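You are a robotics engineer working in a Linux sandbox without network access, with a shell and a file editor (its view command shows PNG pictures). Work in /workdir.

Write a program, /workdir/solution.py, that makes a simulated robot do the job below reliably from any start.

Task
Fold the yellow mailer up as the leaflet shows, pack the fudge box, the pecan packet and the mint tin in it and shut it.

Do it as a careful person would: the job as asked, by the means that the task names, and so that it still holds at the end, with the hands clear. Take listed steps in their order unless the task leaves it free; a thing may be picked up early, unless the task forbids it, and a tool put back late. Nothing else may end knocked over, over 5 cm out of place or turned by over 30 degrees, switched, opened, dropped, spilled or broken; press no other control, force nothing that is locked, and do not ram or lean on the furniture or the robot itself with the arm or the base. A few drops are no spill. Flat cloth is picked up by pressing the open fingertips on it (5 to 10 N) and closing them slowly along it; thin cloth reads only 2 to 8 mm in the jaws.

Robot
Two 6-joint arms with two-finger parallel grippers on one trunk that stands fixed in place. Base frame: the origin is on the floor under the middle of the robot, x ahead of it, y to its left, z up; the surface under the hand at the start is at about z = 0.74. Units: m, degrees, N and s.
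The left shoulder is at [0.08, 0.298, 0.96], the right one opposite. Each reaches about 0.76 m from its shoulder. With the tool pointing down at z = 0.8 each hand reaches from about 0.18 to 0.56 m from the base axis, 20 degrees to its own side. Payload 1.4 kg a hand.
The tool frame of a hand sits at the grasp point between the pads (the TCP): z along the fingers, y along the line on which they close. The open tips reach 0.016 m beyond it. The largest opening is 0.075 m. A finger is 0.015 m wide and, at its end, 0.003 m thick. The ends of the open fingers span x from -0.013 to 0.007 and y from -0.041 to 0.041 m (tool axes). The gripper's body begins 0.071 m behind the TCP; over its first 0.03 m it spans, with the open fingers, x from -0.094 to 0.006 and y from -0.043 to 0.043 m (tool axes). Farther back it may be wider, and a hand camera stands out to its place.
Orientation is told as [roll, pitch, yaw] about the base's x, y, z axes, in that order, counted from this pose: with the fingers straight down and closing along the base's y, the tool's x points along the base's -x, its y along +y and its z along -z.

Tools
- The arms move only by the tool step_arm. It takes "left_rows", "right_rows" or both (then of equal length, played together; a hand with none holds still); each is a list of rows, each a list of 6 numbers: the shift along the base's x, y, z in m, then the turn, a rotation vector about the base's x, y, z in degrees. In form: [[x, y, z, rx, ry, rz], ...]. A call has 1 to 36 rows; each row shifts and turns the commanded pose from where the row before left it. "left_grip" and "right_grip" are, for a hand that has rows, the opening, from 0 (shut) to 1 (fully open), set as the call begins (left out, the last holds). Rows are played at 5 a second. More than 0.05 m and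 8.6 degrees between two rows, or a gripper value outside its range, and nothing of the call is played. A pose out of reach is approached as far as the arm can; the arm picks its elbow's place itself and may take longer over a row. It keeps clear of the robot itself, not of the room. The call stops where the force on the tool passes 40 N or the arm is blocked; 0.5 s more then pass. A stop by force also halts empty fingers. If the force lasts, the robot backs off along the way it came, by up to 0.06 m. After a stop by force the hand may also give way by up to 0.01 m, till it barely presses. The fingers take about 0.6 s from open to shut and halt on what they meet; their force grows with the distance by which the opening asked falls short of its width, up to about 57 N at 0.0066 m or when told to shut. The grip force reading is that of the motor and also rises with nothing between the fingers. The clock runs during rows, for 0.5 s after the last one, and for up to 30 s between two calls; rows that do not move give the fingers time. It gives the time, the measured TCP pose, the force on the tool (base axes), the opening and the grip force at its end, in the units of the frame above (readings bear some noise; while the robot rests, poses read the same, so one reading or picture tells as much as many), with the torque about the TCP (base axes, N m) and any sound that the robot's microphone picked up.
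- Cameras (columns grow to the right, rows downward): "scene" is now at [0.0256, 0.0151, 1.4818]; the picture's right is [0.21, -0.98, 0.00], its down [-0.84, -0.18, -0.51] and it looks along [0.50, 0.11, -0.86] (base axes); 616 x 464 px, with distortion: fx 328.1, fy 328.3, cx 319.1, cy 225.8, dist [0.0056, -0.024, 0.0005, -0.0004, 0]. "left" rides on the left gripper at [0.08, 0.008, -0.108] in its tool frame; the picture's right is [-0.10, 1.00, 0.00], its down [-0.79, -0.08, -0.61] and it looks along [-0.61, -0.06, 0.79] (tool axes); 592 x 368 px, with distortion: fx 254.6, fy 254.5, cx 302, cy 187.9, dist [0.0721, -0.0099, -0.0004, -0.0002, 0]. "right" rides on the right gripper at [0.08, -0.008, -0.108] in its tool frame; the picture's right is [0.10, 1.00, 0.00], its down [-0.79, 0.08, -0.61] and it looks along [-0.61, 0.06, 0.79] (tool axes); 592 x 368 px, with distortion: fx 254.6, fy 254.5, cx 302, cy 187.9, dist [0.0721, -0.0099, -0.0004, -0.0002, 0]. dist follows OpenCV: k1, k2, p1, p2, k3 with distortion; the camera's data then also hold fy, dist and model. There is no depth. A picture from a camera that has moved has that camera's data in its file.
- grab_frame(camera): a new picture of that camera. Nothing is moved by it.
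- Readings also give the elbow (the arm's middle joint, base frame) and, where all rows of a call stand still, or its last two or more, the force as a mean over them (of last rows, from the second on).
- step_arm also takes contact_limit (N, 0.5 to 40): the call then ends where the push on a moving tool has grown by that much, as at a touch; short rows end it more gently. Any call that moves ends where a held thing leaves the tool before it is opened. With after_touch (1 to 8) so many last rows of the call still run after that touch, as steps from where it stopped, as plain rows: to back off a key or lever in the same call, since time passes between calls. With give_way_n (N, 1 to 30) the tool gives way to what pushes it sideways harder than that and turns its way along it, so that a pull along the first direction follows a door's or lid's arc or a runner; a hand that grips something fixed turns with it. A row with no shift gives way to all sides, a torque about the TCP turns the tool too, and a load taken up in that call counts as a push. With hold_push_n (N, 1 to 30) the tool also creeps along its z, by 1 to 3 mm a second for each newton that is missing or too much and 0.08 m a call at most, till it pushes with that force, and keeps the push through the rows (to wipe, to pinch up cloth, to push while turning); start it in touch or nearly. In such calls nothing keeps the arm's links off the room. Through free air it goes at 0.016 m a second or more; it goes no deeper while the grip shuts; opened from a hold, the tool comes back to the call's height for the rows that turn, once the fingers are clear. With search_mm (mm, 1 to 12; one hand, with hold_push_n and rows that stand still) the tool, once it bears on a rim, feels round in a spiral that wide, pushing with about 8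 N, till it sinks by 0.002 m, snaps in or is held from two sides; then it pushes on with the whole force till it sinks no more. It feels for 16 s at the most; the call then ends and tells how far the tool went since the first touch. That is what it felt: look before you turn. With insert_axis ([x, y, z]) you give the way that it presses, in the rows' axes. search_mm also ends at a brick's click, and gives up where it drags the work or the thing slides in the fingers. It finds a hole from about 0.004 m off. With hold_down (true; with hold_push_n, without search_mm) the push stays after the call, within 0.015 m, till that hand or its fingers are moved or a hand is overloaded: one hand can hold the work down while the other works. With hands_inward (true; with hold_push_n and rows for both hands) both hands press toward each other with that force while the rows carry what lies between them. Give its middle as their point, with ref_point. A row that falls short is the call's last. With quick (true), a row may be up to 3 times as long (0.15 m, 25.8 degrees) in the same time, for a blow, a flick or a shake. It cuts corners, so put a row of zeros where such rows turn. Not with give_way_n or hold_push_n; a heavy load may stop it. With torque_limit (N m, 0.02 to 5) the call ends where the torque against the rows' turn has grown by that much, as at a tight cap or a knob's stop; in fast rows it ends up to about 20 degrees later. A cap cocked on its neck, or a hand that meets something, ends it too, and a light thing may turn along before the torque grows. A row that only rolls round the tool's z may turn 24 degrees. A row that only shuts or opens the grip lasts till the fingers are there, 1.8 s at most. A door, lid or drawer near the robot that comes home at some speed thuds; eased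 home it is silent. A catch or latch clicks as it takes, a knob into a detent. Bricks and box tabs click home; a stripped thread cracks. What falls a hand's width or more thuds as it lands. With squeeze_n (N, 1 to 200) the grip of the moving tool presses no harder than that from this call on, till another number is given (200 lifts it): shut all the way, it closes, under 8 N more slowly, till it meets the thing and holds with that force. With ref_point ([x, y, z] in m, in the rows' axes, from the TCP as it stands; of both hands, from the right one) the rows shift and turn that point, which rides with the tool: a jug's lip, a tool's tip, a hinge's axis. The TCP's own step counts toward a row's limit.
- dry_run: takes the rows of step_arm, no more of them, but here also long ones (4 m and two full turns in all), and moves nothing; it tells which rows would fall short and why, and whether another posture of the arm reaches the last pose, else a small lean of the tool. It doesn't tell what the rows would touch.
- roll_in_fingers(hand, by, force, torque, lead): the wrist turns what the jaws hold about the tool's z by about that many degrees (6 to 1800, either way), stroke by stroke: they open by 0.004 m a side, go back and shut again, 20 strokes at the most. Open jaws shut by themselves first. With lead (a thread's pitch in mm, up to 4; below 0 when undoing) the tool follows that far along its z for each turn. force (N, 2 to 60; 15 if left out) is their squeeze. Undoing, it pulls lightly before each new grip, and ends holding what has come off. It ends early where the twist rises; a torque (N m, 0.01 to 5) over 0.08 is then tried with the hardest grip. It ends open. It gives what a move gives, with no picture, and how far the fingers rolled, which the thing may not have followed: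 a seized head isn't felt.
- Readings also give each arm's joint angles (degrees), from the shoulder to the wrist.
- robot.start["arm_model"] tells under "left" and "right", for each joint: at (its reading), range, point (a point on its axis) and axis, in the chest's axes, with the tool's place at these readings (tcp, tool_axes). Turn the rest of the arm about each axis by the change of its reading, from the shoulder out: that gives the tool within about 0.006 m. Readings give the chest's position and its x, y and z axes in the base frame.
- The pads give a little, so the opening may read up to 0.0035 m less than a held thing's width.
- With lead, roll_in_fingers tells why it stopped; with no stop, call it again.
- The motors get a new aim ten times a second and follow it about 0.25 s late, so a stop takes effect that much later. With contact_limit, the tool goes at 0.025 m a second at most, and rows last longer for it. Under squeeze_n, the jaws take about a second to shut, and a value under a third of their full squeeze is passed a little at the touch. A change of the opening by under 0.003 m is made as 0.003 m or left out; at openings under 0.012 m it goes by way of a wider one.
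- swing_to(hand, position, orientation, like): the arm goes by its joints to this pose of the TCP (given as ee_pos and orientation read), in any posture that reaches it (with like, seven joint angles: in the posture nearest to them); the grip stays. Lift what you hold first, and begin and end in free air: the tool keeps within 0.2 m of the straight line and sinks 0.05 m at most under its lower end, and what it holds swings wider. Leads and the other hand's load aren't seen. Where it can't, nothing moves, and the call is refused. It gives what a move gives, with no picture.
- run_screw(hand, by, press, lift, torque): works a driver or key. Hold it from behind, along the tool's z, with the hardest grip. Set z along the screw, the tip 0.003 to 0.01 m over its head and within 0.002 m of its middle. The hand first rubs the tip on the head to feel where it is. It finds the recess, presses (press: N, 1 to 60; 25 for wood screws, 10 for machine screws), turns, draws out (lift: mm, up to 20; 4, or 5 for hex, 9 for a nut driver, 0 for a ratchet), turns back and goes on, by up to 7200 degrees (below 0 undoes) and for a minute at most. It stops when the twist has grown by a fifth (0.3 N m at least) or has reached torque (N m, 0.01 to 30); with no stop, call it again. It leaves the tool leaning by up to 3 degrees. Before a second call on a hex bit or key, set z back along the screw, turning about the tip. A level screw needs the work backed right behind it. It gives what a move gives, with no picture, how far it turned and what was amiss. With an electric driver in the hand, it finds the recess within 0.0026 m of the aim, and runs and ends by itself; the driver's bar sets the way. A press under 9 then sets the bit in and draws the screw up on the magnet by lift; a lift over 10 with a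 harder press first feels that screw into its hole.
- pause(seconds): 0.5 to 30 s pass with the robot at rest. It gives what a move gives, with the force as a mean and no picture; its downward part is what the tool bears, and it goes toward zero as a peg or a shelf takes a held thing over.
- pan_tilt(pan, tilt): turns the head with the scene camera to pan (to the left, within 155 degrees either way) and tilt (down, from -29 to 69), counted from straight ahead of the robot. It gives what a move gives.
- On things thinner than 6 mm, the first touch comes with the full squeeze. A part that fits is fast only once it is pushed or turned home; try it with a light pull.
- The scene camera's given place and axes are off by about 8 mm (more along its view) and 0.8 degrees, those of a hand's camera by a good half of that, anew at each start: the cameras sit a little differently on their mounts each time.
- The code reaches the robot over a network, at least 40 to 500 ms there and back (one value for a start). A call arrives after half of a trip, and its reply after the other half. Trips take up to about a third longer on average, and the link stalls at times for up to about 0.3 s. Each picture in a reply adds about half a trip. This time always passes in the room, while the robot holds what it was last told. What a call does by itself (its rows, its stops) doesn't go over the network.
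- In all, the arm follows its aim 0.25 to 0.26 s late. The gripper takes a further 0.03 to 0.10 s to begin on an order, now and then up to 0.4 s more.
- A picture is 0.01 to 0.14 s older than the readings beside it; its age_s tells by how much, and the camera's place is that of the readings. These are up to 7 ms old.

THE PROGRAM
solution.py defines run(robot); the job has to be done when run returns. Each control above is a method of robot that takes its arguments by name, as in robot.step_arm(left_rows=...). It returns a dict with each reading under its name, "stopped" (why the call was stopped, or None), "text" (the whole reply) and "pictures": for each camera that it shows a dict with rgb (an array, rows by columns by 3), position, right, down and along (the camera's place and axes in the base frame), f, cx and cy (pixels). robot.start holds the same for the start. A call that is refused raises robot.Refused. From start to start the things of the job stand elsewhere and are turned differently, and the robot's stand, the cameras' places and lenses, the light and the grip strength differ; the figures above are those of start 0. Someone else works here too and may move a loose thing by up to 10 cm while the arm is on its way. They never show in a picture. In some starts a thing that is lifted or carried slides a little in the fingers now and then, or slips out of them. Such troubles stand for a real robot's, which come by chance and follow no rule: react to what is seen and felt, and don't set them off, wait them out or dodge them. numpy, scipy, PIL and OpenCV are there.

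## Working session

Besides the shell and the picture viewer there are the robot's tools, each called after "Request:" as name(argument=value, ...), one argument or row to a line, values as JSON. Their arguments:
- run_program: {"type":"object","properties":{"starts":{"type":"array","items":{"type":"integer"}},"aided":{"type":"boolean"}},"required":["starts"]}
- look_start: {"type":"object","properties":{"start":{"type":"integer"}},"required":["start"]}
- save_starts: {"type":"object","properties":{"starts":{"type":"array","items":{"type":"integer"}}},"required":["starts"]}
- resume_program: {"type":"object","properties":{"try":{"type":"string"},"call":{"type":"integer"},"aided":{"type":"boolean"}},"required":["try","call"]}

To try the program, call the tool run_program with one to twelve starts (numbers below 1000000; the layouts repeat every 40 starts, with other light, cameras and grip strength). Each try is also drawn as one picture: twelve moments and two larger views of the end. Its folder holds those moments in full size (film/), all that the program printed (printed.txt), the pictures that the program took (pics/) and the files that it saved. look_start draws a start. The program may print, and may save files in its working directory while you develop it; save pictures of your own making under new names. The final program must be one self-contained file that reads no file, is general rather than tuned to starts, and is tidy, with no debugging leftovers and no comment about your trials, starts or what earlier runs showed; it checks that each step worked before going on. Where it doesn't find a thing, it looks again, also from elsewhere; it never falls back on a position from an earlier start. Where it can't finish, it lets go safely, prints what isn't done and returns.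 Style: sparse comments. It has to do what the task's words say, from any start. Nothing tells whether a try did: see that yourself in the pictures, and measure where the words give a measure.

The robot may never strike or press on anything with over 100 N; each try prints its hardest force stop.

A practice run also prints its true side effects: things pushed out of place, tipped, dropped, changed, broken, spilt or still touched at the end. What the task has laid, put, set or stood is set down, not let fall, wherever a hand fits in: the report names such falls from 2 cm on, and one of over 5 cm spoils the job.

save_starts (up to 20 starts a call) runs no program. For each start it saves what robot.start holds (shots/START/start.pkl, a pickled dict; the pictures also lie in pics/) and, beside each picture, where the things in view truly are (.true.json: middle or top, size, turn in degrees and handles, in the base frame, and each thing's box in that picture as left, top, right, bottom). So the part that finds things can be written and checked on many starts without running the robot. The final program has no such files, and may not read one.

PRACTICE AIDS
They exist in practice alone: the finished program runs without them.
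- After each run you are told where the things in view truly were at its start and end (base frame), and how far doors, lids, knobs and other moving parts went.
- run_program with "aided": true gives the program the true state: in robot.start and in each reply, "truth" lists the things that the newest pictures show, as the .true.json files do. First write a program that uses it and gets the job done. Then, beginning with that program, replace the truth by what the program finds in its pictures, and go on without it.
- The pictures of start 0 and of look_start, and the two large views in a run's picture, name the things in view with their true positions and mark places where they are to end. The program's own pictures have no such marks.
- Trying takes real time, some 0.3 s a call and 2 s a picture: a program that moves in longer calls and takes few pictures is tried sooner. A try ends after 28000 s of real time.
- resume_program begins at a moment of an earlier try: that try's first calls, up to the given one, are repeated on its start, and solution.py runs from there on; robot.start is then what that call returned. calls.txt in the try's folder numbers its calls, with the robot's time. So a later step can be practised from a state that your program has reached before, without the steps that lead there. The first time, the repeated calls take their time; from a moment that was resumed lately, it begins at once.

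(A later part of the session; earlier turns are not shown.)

```bash
cd /workdir && cat steps.py
```

```text
from sight import *

END = {'back': 1, 'front': -1}
FACING = {'back': 0, 'front': 180}
SIDE_WAY = (160, 66, 50), (134, 80, 60), (108, 87, 72), (90, 92, 85)
WALL_WAY = (35, 0, 55), (32, 15, 52), (28, 30, 48), (22, 45, 36), (16, 60, 22), (11, 75, 10), (7, 90, 0), (2, 115, -3), (-3, 147, -10)


def laid(x, y, yaw):
    """The mailer's frame for a place on the table; at yaw 0 its lid points away from the robot."""
    return np.array([x, y, TABLE]), turn(Z, yaw - 90)


def within(frame, pose):
    return frame[0] + frame[1] @ pose[0], frame[1] @ pose[1]


def between(stages, steps):
    stages = np.array(stages, float)
    for a, b in zip(stages, stages[1:]):
        n = int(np.abs((b - a) / steps).max()) + 1
        yield from (a + (b - a) * k / n for k in range(1, n + 1))


class Flap:
    """A panel as something to take hold of: a point of its crease, the ways out from it and along it, and its length."""

    def __init__(self, panel, side, crease, out, along, length):
        self.panel, self.side, self.length = panel, side, MM * length
        self.crease, self.out, self.along = MM * np.r_[crease, 0], out, along
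        self.parent = PANELS[panel][0]

    def grip(self, bent, up=0, lean=28, camera=1):
        """The pinch on it in the mailer's frame, with itself and its parent folded by these angles."""
        R, t = fold({self.parent: up, self.panel: bent})[self.panel]
        tip = self.crease + (self.length - .019) * self.out + MM * (2 + lean / 6) * self.along
        return MM * t + R @ tip, hand_axes(R @ (self.out * cos(lean) + self.along * sin(lean)), -camera * R @ self.along)


EARS = {(side, wall): Flap(f'{side} {wall} ear', side, (90 * s, 82 * end), s * X, end * Y, 48.3) for side, s in SIGN.items() for wall, end in END.items()}
FRONTS = [Flap('front', side, (38 * s, -54), -Y, s * X, 65) for side, s in SIGN.items()]
HOLDS = {side: Flap('front', side, (56 * s, -54), -Y, s * X, 65) for side, s in SIGN.items()}
LINERS = {side: Flap(side + ' liner', side, (165.1 * s, -27), s * X, Y, 62.9) for side, s in SIGN.items()}


def span_pose(hinge, inward, camera, lean, roll, width, push=0):
    """Open jaws across a flat panel: one fingertip stays just behind its crease and bears the push."""
    T = turn(np.cross(Z, inward), roll)
    lever = T @ inward * (width / 2 + .0015)
    tip = hinge + .0015 * inward + (.0007 + .006 * sin(abs(lean))) * Z - lever
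    return tip, T @ hand_axes(Z * cos(lean) + camera * sin(lean), camera), np.r_[-push * Z, np.cross(lever, -push * Z)]


class Folder(Sight):
    def point(self, side, x, y, z):
        """A point of the mailer's frame in mm, with x toward that side."""
        return self.t + MM * self.vector(side, x, y, z)

    def vector(self, side, x, y, z):
        return self.R @ [SIGN[side] * x, y, z]

    def axes(self, side, elevation, azimuth, camera=(0, -1, 0)):
        return hand_axes(self.vector(side, *slope(elevation, azimuth)), self.vector(side, *camera))

    def placed(self, pose):
        return within((self.t, self.R), pose)

    def lay(self, near=0):
        return np.array([*self.t[:2], near + wrap(self.yaw() + 90 - near)])

    def width(self, hand):
        return self.reply[hand + '_grip_width']

    def hover(self, hand, tip, R, width, shift):
        self.play({hand: self.swing(hand, tip, R, shift)}, **{hand + '_grip': width / .075})
        self.settle(hand)

    def approach(self, tracks, **options):
        """Brings hands near the mailer, and makes sure that it still lies where it was."""
        self.play(tracks(), **options)
        if not self.holder and apart(self.glance(), self.t, self.yaw()) > 7:
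            self.away(*tracks())
            if self.locate() > 4:
                raise Moved('the mailer has moved')
            self.play(tracks(), **options)
        for hand in tracks():
            self.settle(hand)

    def near(self, hand, tip, R, width, shift):
        self.approach(lambda: {hand: self.swing(hand, tip, R, shift)}, **{hand + '_grip': width / .075})

    def skim(self, hand, start, end, R):
        """Moves the fingertips along the table; where they catch on it, tries again a little higher."""
        for lift in (0, .003, .006):
            self.move(hand, (start + .012 * unit(start - end) + (.012 + lift) * Z, R), (start + lift * Z,), step=.012)
            self.say('low', hand)
            if self.move(hand, (end + lift * Z,), step=.005, hold=1, contact_limit=15):
                return
        raise Trouble('the fingers catch on something')

    def lift(self, hand, *shifts):
        self.arm[hand].q = self.arm[hand].joints(self.reply)
        self.move(hand, (None, None, 0 * Z), *[(self.tip(hand) + shift,) for shift in shifts])

    def release(self, hand, width=.03, back=.05):
        self.move(hand, (None, None, 0 * Z), hold=1)
        self.move(hand, (None,), grip=width / .075, hold=3)
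        tip, R = self.arm[hand].place()
        self.move(hand, (tip - back * R[:, 2],))

    def span(self, hand, flap, place):
        """Catches a flat panel's edge with one finger and rolls it up, so that it stays raised a little."""
        length = flap.length
        wide = min(.075, length + .016)
        behind, level = (wide - length) / 2, -np.degrees(.0035 / wide)
        place = place[0] + behind * place[1], *place[1:]
        tip, R, _ = span_pose(*place, 10, wide)
        self.near(hand, tip, R, wide, .08 * Z)
        held = 0
        for tilt in (0, -1.3, 1.3, -2.5):
            self.move(hand, (tip + .011 * Z, R), step=.02, hold=1)
            self.move(hand, span_pose(*place, 10, wide, 1), span_pose(*place, 10, wide, 11), step=.004)
            while held < 2:
                self.move(hand, span_pose(*place, level + tilt, wide, 11), step=.005, hold=1)
                self.move(hand, span_pose(*place, level + tilt, length + behind, 11), step=.002, hold=6, grip=(length - .012) / .075, squeeze_n=8)
                width = self.width(hand)
                self.say('caught', hand)
                self.move(hand, *[span_pose(*place, a, width, 11) for a in np.linspace(0, 42, 7)], step=.01)
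                self.say('rolled', hand)
                caught = self.reply[hand + '_gripper_force'] > 2
                self.move(hand, span_pose(*place, 42, wide, 11), grip=wide / .075, step=.01, hold=2)
                if not caught:
                    break
                held += 1
            self.lift(hand, .012 * Z, .04 * Z - .02 * place[1])
            if held == 2:
                break
        self.lift(hand, .03 * Z)
        self.say('spanned', hand)
        if not held:
            raise Trouble(f'the edge of the {flap.panel} was not caught')
        self.expect(flap.panel, 24 if flap.panel == 'front' else 18)

    def span_place(self, flap, camera, lean):
        return self.t + self.R @ flap.crease, -self.R @ flap.out, camera * self.R @ flap.along, lean

    def plan_span(self, flap):
        """The best margin, hand and place for spanning that panel."""
        plans = []
        for hand in HANDS:
            for camera in (-1, 1):
                for lean in (0, 8, -8, 16):
                    place = self.span_place(flap, camera, lean)
                    poses = [span_pose(*place, roll, flap.length - .012) for roll in (-3, 20, 42)]
                    poses.append((poses[-1][0] + .05 * Z, poses[-1][1]))
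                    plans.append((min(self.arm[hand].margin(poses), 25) - abs(lean) / 4, hand, place))
        return max(plans, key=lambda plan: plan[0])

    def first_bend(self, flap):
        """The angle at which a panel is pinched: the hand has to clear the table."""
        return max(self.angles[flap.panel], 22 if self.angles.get(flap.parent, 0) > 25 else 55)

    def take(self, hand, flap, lean=28, camera=1):
        """Raises a panel if need be, brings one finger under it and pinches it."""
        up = self.angles.get(flap.parent, 0)
        if up < 25 and self.angles[flap.panel] < 12:
            _, spanner, place = self.plan_span(flap)
            self.away(OTHER[spanner])
            self.span(spanner, flap, place)
            if spanner != hand:
                self.away(spanner)
            self.locate()
        raised = self.angles[flap.panel]
        tip, R = self.placed(flap.grip(self.first_bend(flap), up, lean, camera))
        if up > 25 or raised > 36:
            self.near(hand, tip, R, .045, .02 * Z - .04 * R[:, 2])
            self.move(hand, (tip - .04 * R[:, 2], R), (tip,), step=.01, hold=1)
            return self.pinch(hand, flap.panel)
        out = self.R @ flap.out
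        edge = self.t + self.R @ flap.crease + flap.length * (out * cos(raised) + Z * sin(raised))
        middle = edge - .019 * (out * cos(55) + Z * sin(55)) + .0225 * (Z * cos(55) - out * sin(55))
        start = tip + out * ((middle - tip) @ out) + Z * (max(middle[2], TABLE + .0155 + .0075 * sin(abs(lean))) - tip[2])
        way = out + Z * max(0, raised - 22) / 23
        self.near(hand, start, R, .045, .04 * way + .04 * Z)
        self.skim(hand, start + .025 * way, start, R)
        self.say('scooped', hand)
        self.doubts[flap.panel] = 20
        self.pinch(hand, flap.panel, tip)

    def pinch(self, hand, panel, tip=None, squeeze=200):
        self.move(hand, (tip,), grip=0, squeeze_n=squeeze, step=.003, hold=4 + (squeeze < 200))
        self.say('pinched', hand)
        self.check_hold(hand, panel)

    def check_hold(self, hand, panel):
        if self.width(hand) < .001:
            raise Trouble(f'the {panel} is not in the fingers')

    def carry(self, hand, grip, stages, push=0):
        """Leads the pinched mailer through stages: x, y, yaw and the angles that the grip takes."""
        steps = [.02, .02, 6, 6, 6][:len(stages[0])]
        self.move(hand, *[(*within(laid(*s[:3]), grip(*s[3:])), -push * Z) for s in between(stages, steps)], hold=1)
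        self.t, self.R = laid(*stages[-1][:3])
        self.check_hold(hand, 'mailer')

    def outline(self):
        frames = fold(self.angles)
        return MM * np.concatenate([frames[name][1] + panel[3] @ frames[name][0].T for name, panel in PANELS.items()])

    def lane(self, yaw, x, outline):
        """The place nearest to x at which the mailer, so turned, is clear of the robot and the leaflet."""
        reach = outline @ laid(0, 0, yaw)[1][0]
        return min(max(x, .12 - reach.min()), self.leaflet - .015 - reach.max())

    def plan_carry(self, hand, grip, goal):
        """How much of the way to the goal would be left and its cost, and the stages that this hand can lead it through."""
        here, outline, arm, plans = self.lay(), self.outline(), self.arm[hand], []
        try:
            first = arm.posture(*self.placed(grip))
        except OutOfReach:
            return (np.inf, 0), []
        for swing in (goal[2] - here[2]) % 360 - np.array([0, 360]):
            for x, y in ((.38, 0), (.34, 0), (.36, .05), (.36, -.05)):
                yaws = np.linspace(here[2], here[2] + swing, int(abs(swing) / 15) + 2)
                stages = [here, *[(self.lane(yaw, x, outline), y, yaw) for yaw in yaws], (*goal[:2], yaws[-1])]
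                q, least, done = first, 20, [here]
                for stage in between(stages, (.04, .04, 15)):
                    q, error = arm.real.solve(*within(laid(*stage), grip), q)
                    room = arm.room(q) if error < 5e-4 else 0
                    if room < 7:
                        break
                    least = min(least, room)
                    done.append(stage)
                left = abs(wrap(done[-1][2] - goal[2])) + 400 * np.linalg.norm(done[-1][:2] - goal[:2])
                plans.append(((round(left / 5), abs(swing) / 20 + 40 * abs(y) - least), done))
        return min(plans, key=lambda plan: plan[0])

    def wall_start(self, hand, wall):
        yaw = FACING[wall] - SIGN[hand] * WALL_WAY[0][0]
        return np.array([self.lane(yaw, .42 if wall == 'front' else .39, self.outline()), .06 * SIGN[hand], yaw])

    def ears(self, wall):
        """The ear by which each hand may raise this wall; its other ear has to stay flat."""
        sides = [side for side in HANDS if self.angles[f'{OTHER[side]} {wall} ear'] < 8]
        return {side if wall == 'back' else OTHER[side]: EARS[side, wall] for side in sides}

    def flap_room(self, hand, flap, lean=28, camera=1, bends=()):
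        up = self.angles.get(flap.parent, 0)
        poses = [self.placed(flap.grip(bent, up, lean, camera)) for bent in (self.first_bend(flap), *bends)]
        room = self.arm[hand].margin([(poses[0][0] - .04 * poses[0][1][:, 2] + .02 * Z, poses[0][1]), *poses])
        if room < 3 or up > 25 or self.angles[flap.panel] > 12:
            return room
        on_table = (self.t + self.R @ (flap.crease + (flap.length + .012) * flap.out))[0] > self.edge + .02
        return min(room, self.plan_span(flap)[0] + 2) if on_table else -1

    def wall_way(self, hand, wall):
        start, goal, s, now = self.lay(FACING[wall]), self.wall_start(hand, wall), SIGN[hand], self.angles[wall]
        way = [(np.interp(up, [30, 90], [goal[0], .42]), s * np.interp(up, [0, 90], [.06, .04]), FACING[wall] - s * yaw, up, bent) for yaw, up, bent in WALL_WAY]
        return [(*start, now, self.first_bend(self.ears(wall)[hand])), *[stage for stage in way if stage[3] > now - 5]]

    def ready_hand(self, wall):
        """The hand that can raise this wall from where the mailer lies."""
        for hand, ear in self.ears(wall).items():
            way = self.wall_way(hand, wall)
            poses = [within(laid(*s[:3]), ear.grip(s[4], s[3])) for s in between(way, (.04, .04, 15, 15, 15))]
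            if abs(way[0][2] - way[1][2]) < 40 and self.flap_room(hand, ear) > 6 and self.arm[hand].margin(poses) > 4:
                return hand

    def lead(self, wall):
        """Takes the mailer by a flap toward a place from which this wall is raised."""
        plans = []
        flaps = [*FRONTS, *self.ears('back').values(), *self.ears('front').values()] if self.angles['front'] < 25 else FRONTS
        for flap in flaps:
            goals = [self.wall_start(hand, wall) for hand, ear in self.ears(wall).items() if flap.parent != wall or flap is ear]
            cost = 6 * (flap.panel == 'front') + 8 * (self.angles[flap.panel] < 12)
            for hand in HANDS:
                for lean in (0, -18, 18):
                    for camera in (1, -1):
                        if self.flap_room(hand, flap, lean, camera, (70, 85)) > 5:
                            for goal in goals:
                                (left, effort), stages = self.plan_carry(hand, flap.grip(85, 0, lean, camera), goal)
                                plans.append(((left, effort + cost), stages, hand, flap, lean, camera))
        if not plans:
            raise Trouble('no flap of the mailer is within reach')
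        score, stages, hand, flap, lean, camera = min(plans, key=lambda plan: plan[0])
        self.note('lead', score, np.round(stages[-1], 2), hand, flap.panel, lean, camera)
        self.take(hand, flap, lean, camera)
        stages = [(*stages[0], self.first_bend(flap)), *[(*stage, 85) for stage in stages]]
        self.expect(flap.panel, max(self.angles[flap.panel], 42), 3 if self.angles[flap.panel] > 60 else 10)
        self.carry(hand, lambda bent: flap.grip(bent, 0, lean, camera), stages)
        self.let_go(hand)

    def let_go(self, hand):
        self.say('let go', hand)
        self.release(hand, .04)
        self.holder, self.angles['front'] = None, min(self.angles['front'], 75)
        self.away(hand)
        self.locate()

    def raise_wall(self, wall):
        """By one of its ears, bends a wall well over and brings it back."""
        for _ in range(5):
            hand = self.ready_hand(wall)
            if hand:
                break
            self.lead(wall)
        else:
            raise Trouble('the mailer could not be turned')
        ear, s = self.ears(wall)[hand], SIGN[hand]
        self.take(hand, ear)
        stages = self.wall_way(hand, wall)
        grip = lambda up, bent: ear.grip(bent, up)
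        self.doubts.update({wall: 35, ear.panel: 20})
        self.carry(hand, grip, stages, 2)
        self.say('top', hand)
        self.carry(hand, grip, [*stages[:-4:-1], (.40, -.06 * s, 180 - 15 * s, 82, 0) if wall == 'front' else (.40, 0, 0, 75, 0)], 0)
        self.expect(wall, 72, 3 if wall == 'front' else 12)
        self.expect(ear.panel, 5, 10 if wall == 'back' else 3)
        self.say('back', hand)
        self.let_go(hand)

    def sweep(self, hand, wall):
        """Pushes an ear in with the fingertips, as far as its crease goes."""
        s, end, up = SIGN[hand], END[wall], self.angles[wall]

        def pose(bent, gap=0):
            R, t = fold({wall: up, f'{hand} {wall} ear': bent})[f'{hand} {wall} ear']
            tip = MM * np.maximum(t + R @ [s * 124, end * 70, -4 - gap], [-np.inf, -np.inf, 11])
            return self.t + self.R @ tip, self.axes(hand, 55, end * np.interp(bent, [0, 140], [10, -20]), (-1, -.6, .8))
        tip, R = pose(0, 16)
        self.hover(hand, tip, R, 0, self.vector(hand, .045, 0, .07))
        self.move(hand, (tip + self.vector(hand, .045, 0, .005), R), (tip,), step=.015)
        self.say('behind', hand)
        self.move(hand, *map(pose, range(0, 91, 10)), step=.01)
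        self.say('90', hand)
        self.move(hand, *map(pose, range(100, 151, 10)), step=.01, hold=1)
        self.say('swept', hand)
        self.move(hand, pose(120, 6), (self.point(hand, 125, end * 18, 30),), (self.point(hand, 160, end * 18, 90),), step=.02)
        self.say('out', hand)

    def fold_ear(self, hand, wall):
        ear = f'{hand} {wall} ear'
        for _ in range(3):
            self.sweep(hand, wall)
            self.expect(ear, 76, 30)
            self.locate()
            if self.angles[ear] > 35:
                return self.expect(ear, 76)
            self.note('TROUBLE', 'ear', ear)
        raise Trouble(f'the {ear} does not stay in')

    def hold_front(self, hand, goal=(.40, 0, 0)):
        """Takes the front wall, brings the mailer to its place and holds it down; that wall leans out, so its ears are off the sides."""
        if self.holder == hand:
            return
        if self.holder:
            self.let_go(self.holder)
        flap = HOLDS[hand]
        self.take(hand, flap, 22, -1)
        self.carry(hand, lambda bent: flap.grip(bent, 0, 22, -1), [(*self.lay(), self.first_bend(flap)), (*self.lay(), 78), (*goal, 78)])
        self.move(hand, (None, None, self.vector(hand, 0, 1.2, -6)), hold=1)
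        self.holder, self.angles['front'] = hand, 78
        self.locate()
        self.say('held', hand)

    def right_front(self, hand):
        tip, R = self.arm[hand].place()
        crease, swing = self.point(hand, 0, -54, 0), turn(self.R[:, 0], self.angles['front'] - 89)
        self.move(hand, (crease + swing @ (tip - crease), swing @ R, -6 * Z), step=.004, hold=1)
        self.angles['front'] = 88

    def fold_ears(self, hand):
        self.hold_front(OTHER[hand])
        if self.angles[hand + ' liner'] < 10:
            self.span(hand, LINERS[hand], self.span_place(LINERS[hand], -1, 8))
            self.locate()
        for wall in ('back', 'front'):
            self.fold_ear(hand, wall)
        self.crease_side(hand)
        if hand == LEFT:
            self.away(hand)

    def press(self, hand, force):
        self.move(hand, (None, None, -force * Z), hold=1)

    def side_pose(self, hand, x, z, elevation=90, lean=28):
        """A pose whose jaws close across the hand's own side of the mailer."""
        back = cos(lean) * slope(elevation, 0) - sin(lean) * Y
        return self.point(hand, x, np.interp(z, [20, 50], [-12, -22]), z), hand_axes(self.vector(hand, *back), self.vector(hand, 0, -1, 0))

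    def side_way(self, hand, *stages, **options):
        self.move(hand, *[self.side_pose(hand, *stage) for stage in stages], **{'step': .012, **options})

    def stand(self, hand):
        """Stands a half raised side up between the open jaws and pinches it together with the front ear."""
        self.side_way(hand, (200, 127, 50), grip=.6, step=.03, hold=1)
        self.settle(hand)
        self.side_way(hand, (152, 69, 50), (140, 68, 56), (116, 68, 68, 30), (94, 63, 85, 38), (92, 51, 90, 38), step=.012)
        self.say('stood', hand)
        self.doubts[hand + ' wall'] = 30
        self.right_front(OTHER[hand])
        self.say('front', *HANDS)
        self.pinch(hand, 'side wall')
        if self.width(hand) < .0036:
            raise Trouble(f'the {hand} front ear is not in the fingers')
        self.expect(hand + ' wall', 88)
        self.press(hand, 8)

    def crease_side(self, hand):
        """Stands a side up and lets it spring back half way; from there it cannot lever the ears up."""
        tip, R = self.side_pose(hand, 237, 7, 42)
        self.hover(hand, tip, R, 0, self.vector(hand, .012, 0, .06))
        self.skim(hand, tip, self.side_pose(hand, 217, 7, 42)[0], R)
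        self.say('under', hand)
        self.side_way(hand, (199, 24, 43), (180, 46, 46), *SIDE_WAY, step=.015, hold=3)
        self.say('stood', hand)
        self.side_way(hand, SIDE_WAY[1], (185, 75, 55), (205, 140, 60), step=.02)
        self.expect(hand + ' wall', 42)
        self.expect(hand + ' liner', 24)

    def right_back(self, hand):
        """Brings the back wall upright by its ear; the other side, pressed against its other ear, keeps it so."""
        ear = EARS[hand, 'back']
        up, bent = self.angles['back'], self.angles[ear.panel]
        self.hover(hand, *self.placed(ear.grip(bent, up, 42)), .03, .085 * Z)
        self.move(hand, self.placed(ear.grip(bent, up, 42)), step=.012)
        self.pinch(hand, ear.panel, squeeze=14)
        self.move(hand, *[self.placed(ear.grip(88, a, 42)) for a in np.linspace(up, 90, 6)], (None, None, self.vector(hand, 0, -1.5, -2)), step=.008, hold=1)
        self.say('upright', hand)
        self.move(OTHER[hand], (None, None, self.vector(OTHER[hand], -4, 0, -11)), hold=2)
        self.release(hand, .025, .07)
        self.move(hand, self.side_pose(hand, 130, 150, 70))
        self.expect('back', 86, 10)

    def roll(self, hand):
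        """Stands a half raised side up and rolls its liner over the ears, down between the open jaws."""
        self.sounds = ''
        self.side_way(hand, (215, 140, 50), (215, 60, 46), grip=0, step=.03)
        self.settle(hand)
        self.side_way(hand, *SIDE_WAY, step=.015)
        self.say('stood', hand)
        self.side_way(hand, (88, 92), grip=.044 / .075, squeeze_n=200, hold=1)
        self.side_way(hand, (82, 78), (80, 64), (80, 50, 92), step=.008)
        self.say('down', hand)
        self.side_way(hand, (77, 32, 95), (80, 20, 96), (86, 19, 96), step=.006)
        self.say('low', hand)

    def lock(self, hand):
        """Squeezes the liner's tabs over their slots, then drags them down with a lighter grip till they click."""
        for squeeze in (30, 45):
            self.move(hand, (None,), grip=0, squeeze_n=squeeze, hold=7)
            self.say('squeezed', hand)
            if self.width(hand) < .014:
                break
        for push in (21, 25, 25, 25, 25, 25):
            self.side_way(hand, (88, 27, 94), grip=.017 / .075, squeeze_n=200, hold=1)
            self.move(hand, (None,), grip=0, squeeze_n=13, hold=5)
            self.say('gripped', hand)
            self.move(hand, (None, None, -push * Z), hold=2, contact_limit=30)
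            self.say('dragged', hand)
            self.press(hand, 6)
            self.move(hand, (None,), grip=.017 / .075, squeeze_n=200, hold=2)
            self.press(hand, 0)
            self.say('eased', hand)
            if 'click' in self.sounds:
                break
        self.side_way(hand, (88, 40), (88, 90), grip=.3, step=.03)
        self.settle(hand)

    def seat(self, hand):
        self.side_way(hand, (86, 90), grip=.004 / .075, hold=4)
        self.follow(hand, [(*self.side_pose(hand, 86, z), -push * Z) for z, push in ((80, 0), (74, 0), (70, 0), (70, 16))])
        self.say('seated', hand)
        self.lift(hand, .04 * Z)
        for panel, angle in (('wall', 90), ('rim', 87), ('liner', 92)):
            self.expect(f'{hand} {panel}', angle, 1)
        for wall in END:
            self.expect(wall, 90, 2)

    def hold_side(self, hand):
        self.hover(hand, *self.side_pose(hand, 90, 48), .035, .06 * Z)
        self.side_way(hand, (90, 48))
        self.pinch(hand, 'side wall', squeeze=20)
        self.press(hand, 8)
        self.say('holds', hand)

    def close_side(self, hand):
        for _ in range(3):
            self.locate()
            self.roll(hand)
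            self.lock(hand)
            self.seat(hand)
            self.side_way(hand, (215, 150, 60), step=.03)
            self.doubts[hand + ' wall'] = 25
            self.locate()
            if self.angles[hand + ' wall'] > 75:
                return self.expect(hand + ' wall', 90, 1)
            self.note('TROUBLE', 'not locked', hand)
            for panel in ('rim', 'liner'):
                self.expect(f'{hand} {panel}', 55, 15)
        raise Trouble(f'the {hand} side does not lock')

    def fold_left_side(self):
        self.hold_front(LEFT)
        self.locate()
        self.stand(RIGHT)
        self.release(LEFT, .04)
        self.holder = RIGHT
        self.locate()
        self.right_back(LEFT)
        self.close_side(LEFT)

    def fold_right_side(self):
        self.hold_side(LEFT)
        if self.holder == RIGHT:
            self.release(RIGHT, .04, .03)
            self.move(RIGHT, self.side_pose(RIGHT, 130, 150, 70))
            self.expect('right wall', 46, 10)
        self.holder = LEFT
        self.close_side(RIGHT)
        self.away(RIGHT)

    def centre(self):
        """Slides the box, held by a side, to where its lid is in reach."""
        x, y, yaw = self.lay()
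        if self.holder or abs(x - .45) > .015 or abs(y) > .025 or abs(yaw) > 7:
            hand = self.holder or (LEFT if y > 0 else RIGHT)
            if not self.holder:
                self.hold_side(hand)
            self.slide(hand)

    def slide(self, hand):
        tip, R = self.side_pose(hand, 90, 48)
        grip = self.R.T @ (tip - self.t), self.R.T @ R
        self.press(hand, 0)
        self.carry(hand, lambda: grip, [self.lay(), (.45, 0, 0)])
        self.release(hand, .03, .06)
        self.holder = None
        self.away(hand)
        self.locate()
```

```bash
cd /workdir && cat pack.py
```

```text
from steps import *

LEAN = 33


def grasp(middle, yaw, lean):
    """The grip across an item whose underside has this middle; the hand leans along it, toward yaw."""
    along = slope(0, yaw)
    return middle + (.006 + .0065 * abs(sin(lean))) * Z - .005 * sin(lean) * along, hand_axes(Z * cos(lean) + along * sin(lean), along)


class Packer(Folder):
    def views(self):
        yield self.look('scene')
        for x, y in ((.27, .42), (.3, .25), (.52, .33)):
            for hand in HANDS:
                pose = self.vantage(hand, np.array([x, -SIGN[hand] * y, TABLE]), Z, -X if x > .4 else SIGN[hand] * -Y, .2)
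                if self.arm[hand].margin([pose]) > 0:
                    self.play({hand: self.swing(hand, *pose)}, 2, **{hand + '_grip': 1})
                    view = self.look(hand)
                    self.away(hand)
                    yield view

    def spot(self, *names):
        """Where these items lie on the table: the middle of the underside and the turn."""
        found = {}
        for view in self.views():
            for name in set(names) - set(found):
                reach = (self.leaflet - .1) / 2 / MM
                _, middle, yaw = find_item(view, name, (.13 + MM * reach, 0), (reach, 600), range(0, 180, 12), 3)
                score, middle, yaw = find_item(view, name, middle, 6, yaw + np.arange(-10, 11, 2), 1)
                self.seen_item(name, score, middle, yaw)
                if score > 1.15:
                    found[name] = middle, yaw
            if len(found) == len(names):
                self.items.update(found)
                return
        raise Trouble(f'the {min(set(names) - set(found))} is not in sight')

    def grasp_room(self, hand, middle, yaw, lean):
        tip, R = grasp(middle, yaw, lean)
        return self.arm[hand].margin([(tip, R), (tip + .035 * Z, R), (tip - .06 * R[:, 2] + .02 * Z, R)])

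    def plan_grasp(self, name, leans):
        middle, yaw = self.items[name]
        hands = HANDS if middle[1] > 0 else HANDS[::-1]
        for hand in hands[:1 + (abs(middle[1]) < .1)]:
            for lean in leans:
                room, best = max((self.grasp_room(hand, middle, a, lean), a) for a in (yaw, yaw + 180))
                if room > (3 if lean != LEAN else 6):
                    return hand, best, lean

    def pick(self, name, hand, yaw, lean):
        middle = self.items[name][0]
        tip, R = grasp(middle, yaw, lean)
        self.hover(hand, tip, R, .075, .02 * Z - .06 * R[:, 2])
        self.move(hand, (None,))
        score, middle, yaw = find_item(self.look(hand), name, middle, 20, yaw + np.arange(-10, 11, 2), 1)
        self.seen_item(name, score, middle, yaw)
        if score < 1:
            raise Moved(f'the {name} is not where it was')
        tip, R = grasp(middle, yaw, lean)
        self.move(hand, (tip - .03 * R[:, 2], R), (tip,), step=.02, hold=1)
        self.move(hand, (None,), grip=0, squeeze_n=15, hold=6)
        self.say('grip', hand)
        self.check_load(hand, name)
        self.loaded = True
        self.move(hand, (tip + .032 * Z,), step=.02)

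    def check_load(self, hand, name):
        if abs(self.width(hand) - MM * ITEMS[name][1]) > .006:
            raise Trouble(f'the {name} is not in the fingers')

    def set_down(self, hand, name, middle, yaw, lean):
        tip, R = grasp(middle, yaw, lean)
        self.move(hand, (tip + .01 * Z, R), (tip - .002 * Z,), (None, None, -2 * Z), step=.01, hold=1)
        self.say('set', hand)
        self.check_load(hand, name)
        if self.tip(hand)[2] > tip[2] + .009:
            return False
        self.loaded = False
        self.move(hand, (tip, R, 0 * Z), grip=(ITEMS[name][1] + 16) / 75, squeeze_n=200, hold=3)
        return True

    def clearance(self, middle):
        """How far a place is beyond the room that the flat blank needs where it lies and where it is turned."""
        if self.angles['front'] > 25:
            return np.linalg.norm(middle - self.t) - .25
        blank = self.t + self.outline() @ self.R.T
        return min(np.linalg.norm(middle[:2] - (.38, 0)) - .36, np.linalg.norm((blank - middle)[:, :2], axis=1).min() - .09)

    def berth(self, name, hand, lean):
        """A free place at that hand's side, where it can set the item down now and take it for packing later."""
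        others = np.array([middle for other, (middle, _) in self.items.items() if other != name] + [np.zeros(3)])
        places = [np.array([x, -SIGN[hand] * y, TABLE]) for x in np.arange(self.edge + .06, min(self.leaflet - .07, .55), .02) for y in np.arange(.3, .47, .02)]
        places = [p for p in places if np.linalg.norm(others - p, axis=1).min() > .105]
        places.sort(key=lambda p: np.linalg.norm(p - self.items[name][0]) - 8 * min(self.clearance(p), .02))
        for room in (12, 4):
            for place in places:
                for yaw in 180 + SIGN[hand] * np.array([20, 45]):
                    if self.grasp_room(hand, place, yaw, LEAN) > 14 and self.grasp_room(hand, place, yaw, lean) > room:
                        return place, yaw
        raise Trouble(f'there is no room for the {name}')

    def rake(self, name):
        """Draws an item that no hand can grip to where one can."""
        middle, yaw = self.items[name]
        hand = LEFT if middle[1] > 0 else RIGHT
        way = (self.arm[hand].real.points[0] + .36 * X - middle) * [1, 1, 0]
        heading = np.degrees(np.arctan2(way[1], way[0]))
        half = MM * min(ITEMS[name][0] / max(abs(cos(heading - yaw)), .01), ITEMS[name][1] / max(abs(sin(heading - yaw)), .01)) / 2
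        for lean in (0, 20, 30, 40, 50, 56):
            start = middle - unit(way) * (half + .014 + .014 * np.tan(np.radians(lean))) + .005 * Z
            end = start + unit(way) * min(.11, np.linalg.norm(way) + .015)
            for camera in (90, -90):
                R = hand_axes(slope(90 - lean, heading), slope(0, heading + camera))
                if start[0] < self.leaflet - .01 and self.arm[hand].margin([(start, R), (start + .04 * Z, R), (end, R)]) > 3:
                    self.hover(hand, start, R, 0, .08 * Z + .05 * unit(way))
                    self.move(hand, (start + .04 * Z, R), (start,), (end,), step=.01, hold=1)
                    self.say('raked', hand)
                    self.lift(hand, .02 * Z - .008 * unit(way), .08 * Z)
                    return self.away(hand)
        raise Trouble(f'the {name} is out of reach')

    def park(self, name):
        for _ in range(4):
            plan = self.plan_grasp(name, (0, 12, 24, -15, -30))
            if plan:
                break
            self.rake(name)
            self.spot(name)
        else:
            raise Trouble(f'the {name} is out of reach')
        hand, _, lean = plan
        place, yaw = self.berth(name, hand, lean)
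        self.pick(name, *plan)
        self.play({hand: self.glide(hand, *grasp(place + .032 * Z, yaw, lean))})
        if not self.set_down(hand, name, place, yaw, lean):
            raise Trouble(f'the {name} does not come down')
        self.lift(hand, .08 * Z)
        self.away(hand)
        self.items[name] = place, yaw

    def clear_table(self):
        self.locate()
        self.spot(*ITEMS)
        for name in sorted(ITEMS, key=lambda name: self.clearance(self.items[name][0])):
            middle = self.items[name][0]
            if self.clearance(middle) < -.01 and self.clearance(self.berth(name, LEFT if middle[1] > 0 else RIGHT, 0)[0]) > self.clearance(middle) + .02:
                self.park(name)

    def packed(self, name, floor):
        score, middle, yaw = find_item(self.look('scene'), name, self.t, (26, 60), range(0, 180, 10), 2, TABLE + MM * floor)
        self.seen_item(name, score, middle, yaw)
        return score > .4

    def lay_in(self, name, floor):
        self.spot(name)
        if not self.plan_grasp(name, [LEAN]) or self.clearance(self.items[name][0]) < 0:
            self.park(name)
            self.spot(name)
        plan = self.plan_grasp(name, [LEAN])
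        if not plan:
            raise Trouble(f'the {name} does not lie as it should')
        hand, aim = plan[0], (105 - ITEMS[name][0]) / 4
        self.pick(name, *plan)
        self.locate()

        def at(x, y, z):
            return grasp(self.point(hand, x, y, z), self.yaw() - 90, LEAN)
        self.play({hand: self.glide(hand, *at(240, -20, 32))})
        self.move(hand, at(170, -20, 38), at(150, -20, 82), at(20, -20, 82), at(0, -5, 82))
        for y in (aim, aim + 8, aim - 8):
            self.move(hand, (*at(0, y, 78), 0 * Z), step=.01, hold=1)
            self.say('over', hand)
            if self.set_down(hand, name, self.point(hand, 0, y, floor), self.yaw() - 90, LEAN):
                break
        else:
            raise Trouble(f'the {name} does not come down')
        self.move(hand, at(0, 0, floor + 30), at(0, -20, 90), at(160, -30, 110), step=.025)
        self.away(hand)

    def pack(self, name, floor):
        """Lays an item into the box, on what lies there, with its underside so many mm above the table."""
        if not self.packed(name, floor):
            self.centre()
            self.lay_in(name, floor)
            self.locate()
            if not self.packed(name, floor):
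                raise Trouble(f'the {name} is not in the box')
        del self.items[name]
```

```bash
cd /workdir && cat job.py
```

```text
from pack import *


def wing_grip(hand, bent, lid, lean=54):
    s = SIGN[hand]
    R, t = fold({'back': 89, 'lid': lid, hand + ' wing': bent})[hand + ' wing']
    return MM * (t + R @ [120 * s, 186, 0]), hand_axes(R @ (s * X * cos(lean) + Y * sin(lean)), -R @ Y), R[:, 2]


def outside(panel, x, depth, lid, flap=0):
    """A point on the outer face of the lid or its flap, so far from the crease, and the way into that face."""
    R, t = fold({'back': 89, 'lid': lid, 'flap': flap})[panel]
    return MM * (t + R @ [x, PANELS[panel][1][1] + depth, -2.5]), R[:, 2]


class Job(Packer):
    def __init__(self, robot):
        super().__init__(robot)
        self.holder, self.items = None, {}

    def both(self, ways, hold=0, step=.03, **options):
        self.play({h: self.trace(h, way, step) for h, way in ways.items()}, hold, **options)

    def leave_wing(self, hand, width):
        self.move(hand, (None, None, 0 * Z), grip=width / .075, hold=3)
        tip, R = self.arm[hand].place()
        tip = tip - .035 * R[:, 2]
        self.move(hand, (tip,), (tip + self.vector(hand, .06, .005, .01),), (self.point(hand, 200, -50, 150), self.axes(hand, 45, -50)), step=.02)

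    def fold_wings(self):
        """Folds both wings in, brings the lid down till they are in the box, and creases it."""
        def wing(hand, bent, lid):
            tip, R, inward = wing_grip(hand, bent, lid)
            if hand == LEFT and bent > 55:
                R = turn(unit(np.cross(inward, -R[:, 2])), (bent - 55) * .68) @ R
                tip = tip + .0085 * unit(R[:, 1] * (R[:, 1] @ inward))
            return *self.placed((tip, R)), self.R @ inward * bent * .03 - 1.5 * Z

        def on_lid(lid, push):
            tip, inward = outside('lid', -20, 75, lid)
            return *self.placed((tip, hand_axes(slope(55, 180), -X))), push * self.R @ inward
        self.centre()
        start = [*[self.angles[h + ' wing'] for h in HANDS], self.angles['lid']]
        grips = {h: wing(h, start[k], start[2])[:2] for k, h in enumerate(HANDS)}
        self.approach(lambda: {h: self.swing(h, tip, R, -.06 * R[:, 2]) for h, (tip, R) in grips.items()}, left_grip=.5, right_grip=.5)
        self.both({h: [grips[h]] for h in HANDS}, 1, .012)
        self.both({h: [(None,)] for h in HANDS}, 4, left_grip=0, right_grip=0, squeeze_n=200)
        self.say('pinched', *HANDS)
        for hand in HANDS:
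            self.check_hold(hand, hand + ' wing')
        self.doubts.update({'left wing': 30, 'right wing': 30, 'lid': 20})
        for stages, options in (([start, (54, 54, 0)], {}), ([(56, 56, 0), (97, 93, 0)], {'left_grip': .02 / .075}), ([(97, 93, 0), (97, 93, 42)], {})):
            self.both({h: [wing(h, stage[k], stage[2]) for stage in between(stages, (5, 5, 3))] for k, h in enumerate(HANDS)}, 1, **options)
            self.say('folded', *HANDS)
        self.press(RIGHT, 1.5)
        self.leave_wing(LEFT, .03)
        tip, R, inward = on_lid(40, 1)
        self.move(LEFT, (self.point(LEFT, 170, 30, 170), R), (tip - .025 * inward,), grip=0)
        self.move(LEFT, on_lid(40, 0), on_lid(43, 1), step=.008, hold=1)
        self.say('on', *HANDS)
        self.leave_wing(RIGHT, .018)
        self.move(LEFT, *[on_lid(lid, lid / 25) for lid in range(48, 89, 5)], on_lid(88, 5), hold=2)
        self.say('down', LEFT)
        self.move(LEFT, *[on_lid(lid, 0) for lid in range(83, 30, -7)], (self.point(LEFT, 150, 40, 180),))
        self.expect('lid', 62, 10)
        for hand in HANDS:
            self.expect(hand + ' wing', 88, 30)
        self.away()
        self.locate()
        self.say('wings')
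        for hand in HANDS:
            if self.angles[hand + ' wing'] < 55:
                raise Trouble(f'the {hand} wing is not in the box')
            self.expect(hand + ' wing', 88)

    def brace(self):
        """Plants the left fingertips on the table behind the box, as a stop for it."""
        tip, R = self.placed((MM * np.array([30, 87, 3]), hand_axes(slope(50, 182), -X)))
        self.hover(LEFT, tip, R, 0, self.vector(LEFT, -.006, .02, .1))
        self.move(LEFT, (tip + self.vector(LEFT, -.006, .012, .022), R), (tip + self.vector(LEFT, -.006, -.005, .02),), step=.015)
        self.move(LEFT, (tip,), *[(None, None, -push * Z) for push in range(1, 6)], (None, None, -12 * Z), step=.004, hold=1)
        self.say('planted', LEFT)
        self.move(LEFT, (None, None, self.vector(LEFT, 0, -2, -15)), hold=1)
        self.holder = LEFT

    def see_lid(self):
        """Finds the angles of the lid and its flap from the side."""
        tip, R = self.vantage(RIGHT, self.point(RIGHT, 40, -20, 70), self.vector(RIGHT, *slope(70, 0)), self.vector(RIGHT, 1, 0, 0), .14)
        corner = self.point(RIGHT, 135, -130, 170)
        self.play({RIGHT: self.glide(RIGHT, corner, R)})
        self.move(RIGHT, (tip,), grip=1, hold=1)
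        self.settle(RIGHT)
        view = self.look(RIGHT)
        self.move(RIGHT, (corner,))
        view.hide_hand(view.tip, view.tool, self.width(RIGHT))
        evidence, box = view.evidence(), Shape(view, self.t, self.yaw(), self.angles)
        fits = [box.changed(angles={'lid': lid, 'flap': flap}).slid(evidence, 16) for lid in range(24, 93, 4) for flap in range(0, 111, 10)]
        shape = max(fits, key=lambda fit: fit[0])[1]
        shape = shape.fitted(shape.angles, {'lid': 3, 'flap': 6})
        share = shape.score(evidence) / (evidence[cv2.dilate(shape.mask(), np.ones((61, 61))) > 0] > 0).sum()
        self.note('lid', shape.angles['lid'], shape.angles['flap'], self.R.T @ (shape.t - self.t) * 1000, shape.yaw - self.yaw(), share)
        self.say('looked')
        for panel in ('lid', 'flap'):
            self.expect(panel, shape.angles[panel], 15)
        if share < .65 or apart(shape, self.t, self.yaw()) > 35:
            raise Moved('the box has moved')
        self.t = self.t + self.R[:, 1] * ((shape.t - self.t) @ self.R[:, 1])
        return self.angles['lid'], self.angles['flap']

    def in_front(self, y, z, push=0, down=0):
        return self.point(RIGHT, -12, y, z), self.axes(RIGHT, 47, -44, (-1, -.5, 0)), self.vector(RIGHT, 0, push, -down)

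    def on_flap(self, lid, flap, push=0):
        """The right fingertips on the flap's outer face, pushing into it."""
        _, y, z = outside('flap', 0, 43, lid, flap)[0] / MM
        return self.in_front(y + 3 * cos(lid + flap), z + 1, -push * cos(lid + flap), push * sin(lid + flap))

    def bend_flap(self):
        """Bends the flat flap by pressing it down over the front wall."""
        lid = self.angles['lid']
        self.hover(RIGHT, *self.on_flap(lid, -15)[:2], 0, .03 * Z)
        self.move(RIGHT, *[self.on_flap(*stage) for stage in between([(lid, -15, 0), (lid, 0, 1), (86, 0, 1.5), (86, 20, 3.5), (84, 60, 5.5)], (4, 7, 2))], hold=1)
        self.say('bent', *HANDS)
        self.move(RIGHT, self.in_front(-110, 75), self.in_front(-135, 100), step=.015)
        self.expect('lid', 68)
        self.expect('flap', 21)

    def crease_flap(self):
        """Catches the flap's edge on the back of the fingers and pushes it well in, which leaves it bent by half and the lid high."""
        _, y, z = outside('flap', 0, 58, self.angles['lid'], self.angles['flap'])[0] / MM
        z -= 24
        self.hover(RIGHT, *self.in_front(y - 26, z)[:2], 0, self.vector(RIGHT, .02, -.01, .05))
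        self.move(RIGHT, self.in_front(y - 26, z), self.in_front(y - 8, z), step=.015)
        self.say('before', RIGHT)
        stages = between([(y - 8, z, 0), (y - 4, z - 3, 3), (max(y, -100), 64, 6), (-78, 64, 6), (-64, 72, 5), (-54, 73, 5)], (7, 10, 3))
        self.follow(RIGHT, [self.in_front(*stage) for stage in stages])
        self.move(RIGHT, self.in_front(-73, 92, 3), self.in_front(-85, 116), self.in_front(-120, 125), step=.008)

    def astride(self, y, z, push=0, down=0, roll=21):
        """Open jaws over the flap's crease, placed by the fingertip that is in front."""
        across = np.array([0, cos(roll), sin(roll)])
        R = hand_axes(self.R @ (np.cross(X, across) * cos(32) + X * sin(32)), self.R @ X)
        return self.point(RIGHT, *([18, y + 1, z + 4] + 27 * across)), R, self.vector(RIGHT, 0, push, -down)

    def tuck_flap(self):
        """One finger pushes the bent flap in over the front wall while the other brings the lid down."""
        def on_face(lid, flap, push=0):
            return self.astride(*outside('flap', 0, 44, lid, flap)[0][1:] / MM, push, push / 2)
        lid, flap = self.angles['lid'], self.angles['flap']
        self.hover(RIGHT, *on_face(lid, flap - 25)[:2], .054, self.vector(RIGHT, .01, -.01, .03))
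        self.move(RIGHT, on_face(lid, flap - 25), on_face(lid, flap - 8), step=.01)
        self.say('before', RIGHT)
        stages = between([(lid, flap - 8, 0), (lid + 2, flap + 15, 1), (52, 92, 3), (54, 116, 3.5)], (4, 10, 5))
        inside = (-39, 81, 3.5, 2.5), (-41, 77, 3.5, 3.5), (-45, 75, 3, 6), (-50, 74, 2, 8, 15), (-55, 74, 1, 8, 8)
        self.follow(RIGHT, [*[on_face(*stage) for stage in stages], *[self.astride(*stage) for stage in inside]])
        self.lift(RIGHT, self.vector(RIGHT, 0, -.008, .015), self.vector(RIGHT, .02, -.02, .09))

    def press_lid(self):
        at = self.in_front
        self.hover(RIGHT, *at(-28, 135)[:2], 0, 0)
        self.move(RIGHT, at(-30, 100, 0, 2), at(-34, 70, 0, 5), at(-34, 70, 0, 12), step=.008, hold=3)
        self.say('shut', *HANDS)
        self.lift(RIGHT, .01 * Z, .07 * Z)

    def shut(self):
        self.brace()
        if self.angles['flap'] < 10:
            self.bend_flap()
        for _ in range(9):
            lid, flap = self.see_lid()
            if lid > 85 and flap > 45:
                break
            step = self.press_lid if flap > (62 if lid > 76 else 80) else self.bend_flap if flap < 10 else self.tuck_flap if flap > 40 and lid < 61 else self.crease_flap
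            step()
        else:
            raise Trouble('the flap does not go in')
        self.lift(LEFT, self.vector(LEFT, .03, .01, .1))
        self.holder = None
        self.away()

    def recover(self):
        """Opens the hands where they are, takes them clear and looks where the mailer has got to."""
        for hand in HANDS:
            self.arm[hand].q = self.arm[hand].joints(self.reply)
            if self.tip(hand)[2] < .97:
                loaded, self.loaded = self.loaded, False
                if loaded and self.width(hand) > .038 and self.reply[hand + '_gripper_force'] > 5:
                    with suppress(Trouble):
                        self.move(hand, ([*self.tip(hand)[:2], TABLE + .008], None, 0 * Z), step=.005, contact_limit=8)
                self.move(hand, (None,), grip=min(self.width(hand) + .025, .075) / .075, squeeze_n=200, hold=3)
                for shift in (-.03 * self.felt(hand)[1][:, 2], .06 * Z):
                    with suppress(Trouble):
                        self.lift(hand, shift)
        self.holder = None
        self.away()

    def insist(self, step, *args, tries=3):
        for attempt in range(tries):
            try:
                if attempt and step != self.survey:
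                    self.locate()
                self.note('STEP', step.__name__, *args)
                return step(*args)
            except Trouble as trouble:
                self.note('TROUBLE', step.__name__, trouble, self.where())
                if attempt == tries - 1:
                    raise
                self.recover()

    def work(self):
        self.call('pan_tilt', pan=0, tilt=60)
        self.insist(self.survey)
        self.surveyed()
        self.insist(self.clear_table, tries=5)
        for wall in ('front', 'back'):
            self.insist(self.raise_wall, wall)
        for hand in HANDS:
            self.insist(self.fold_ears, hand)
        for step in (self.fold_left_side, self.fold_right_side, self.centre):
            self.insist(step)
        floor = 2 * HALF
        for name, size in ITEMS.items():
            self.insist(self.pack, name, floor, tries=5)
            floor += size[2]
        self.insist(self.fold_wings)
        self.insist(self.shut)
```

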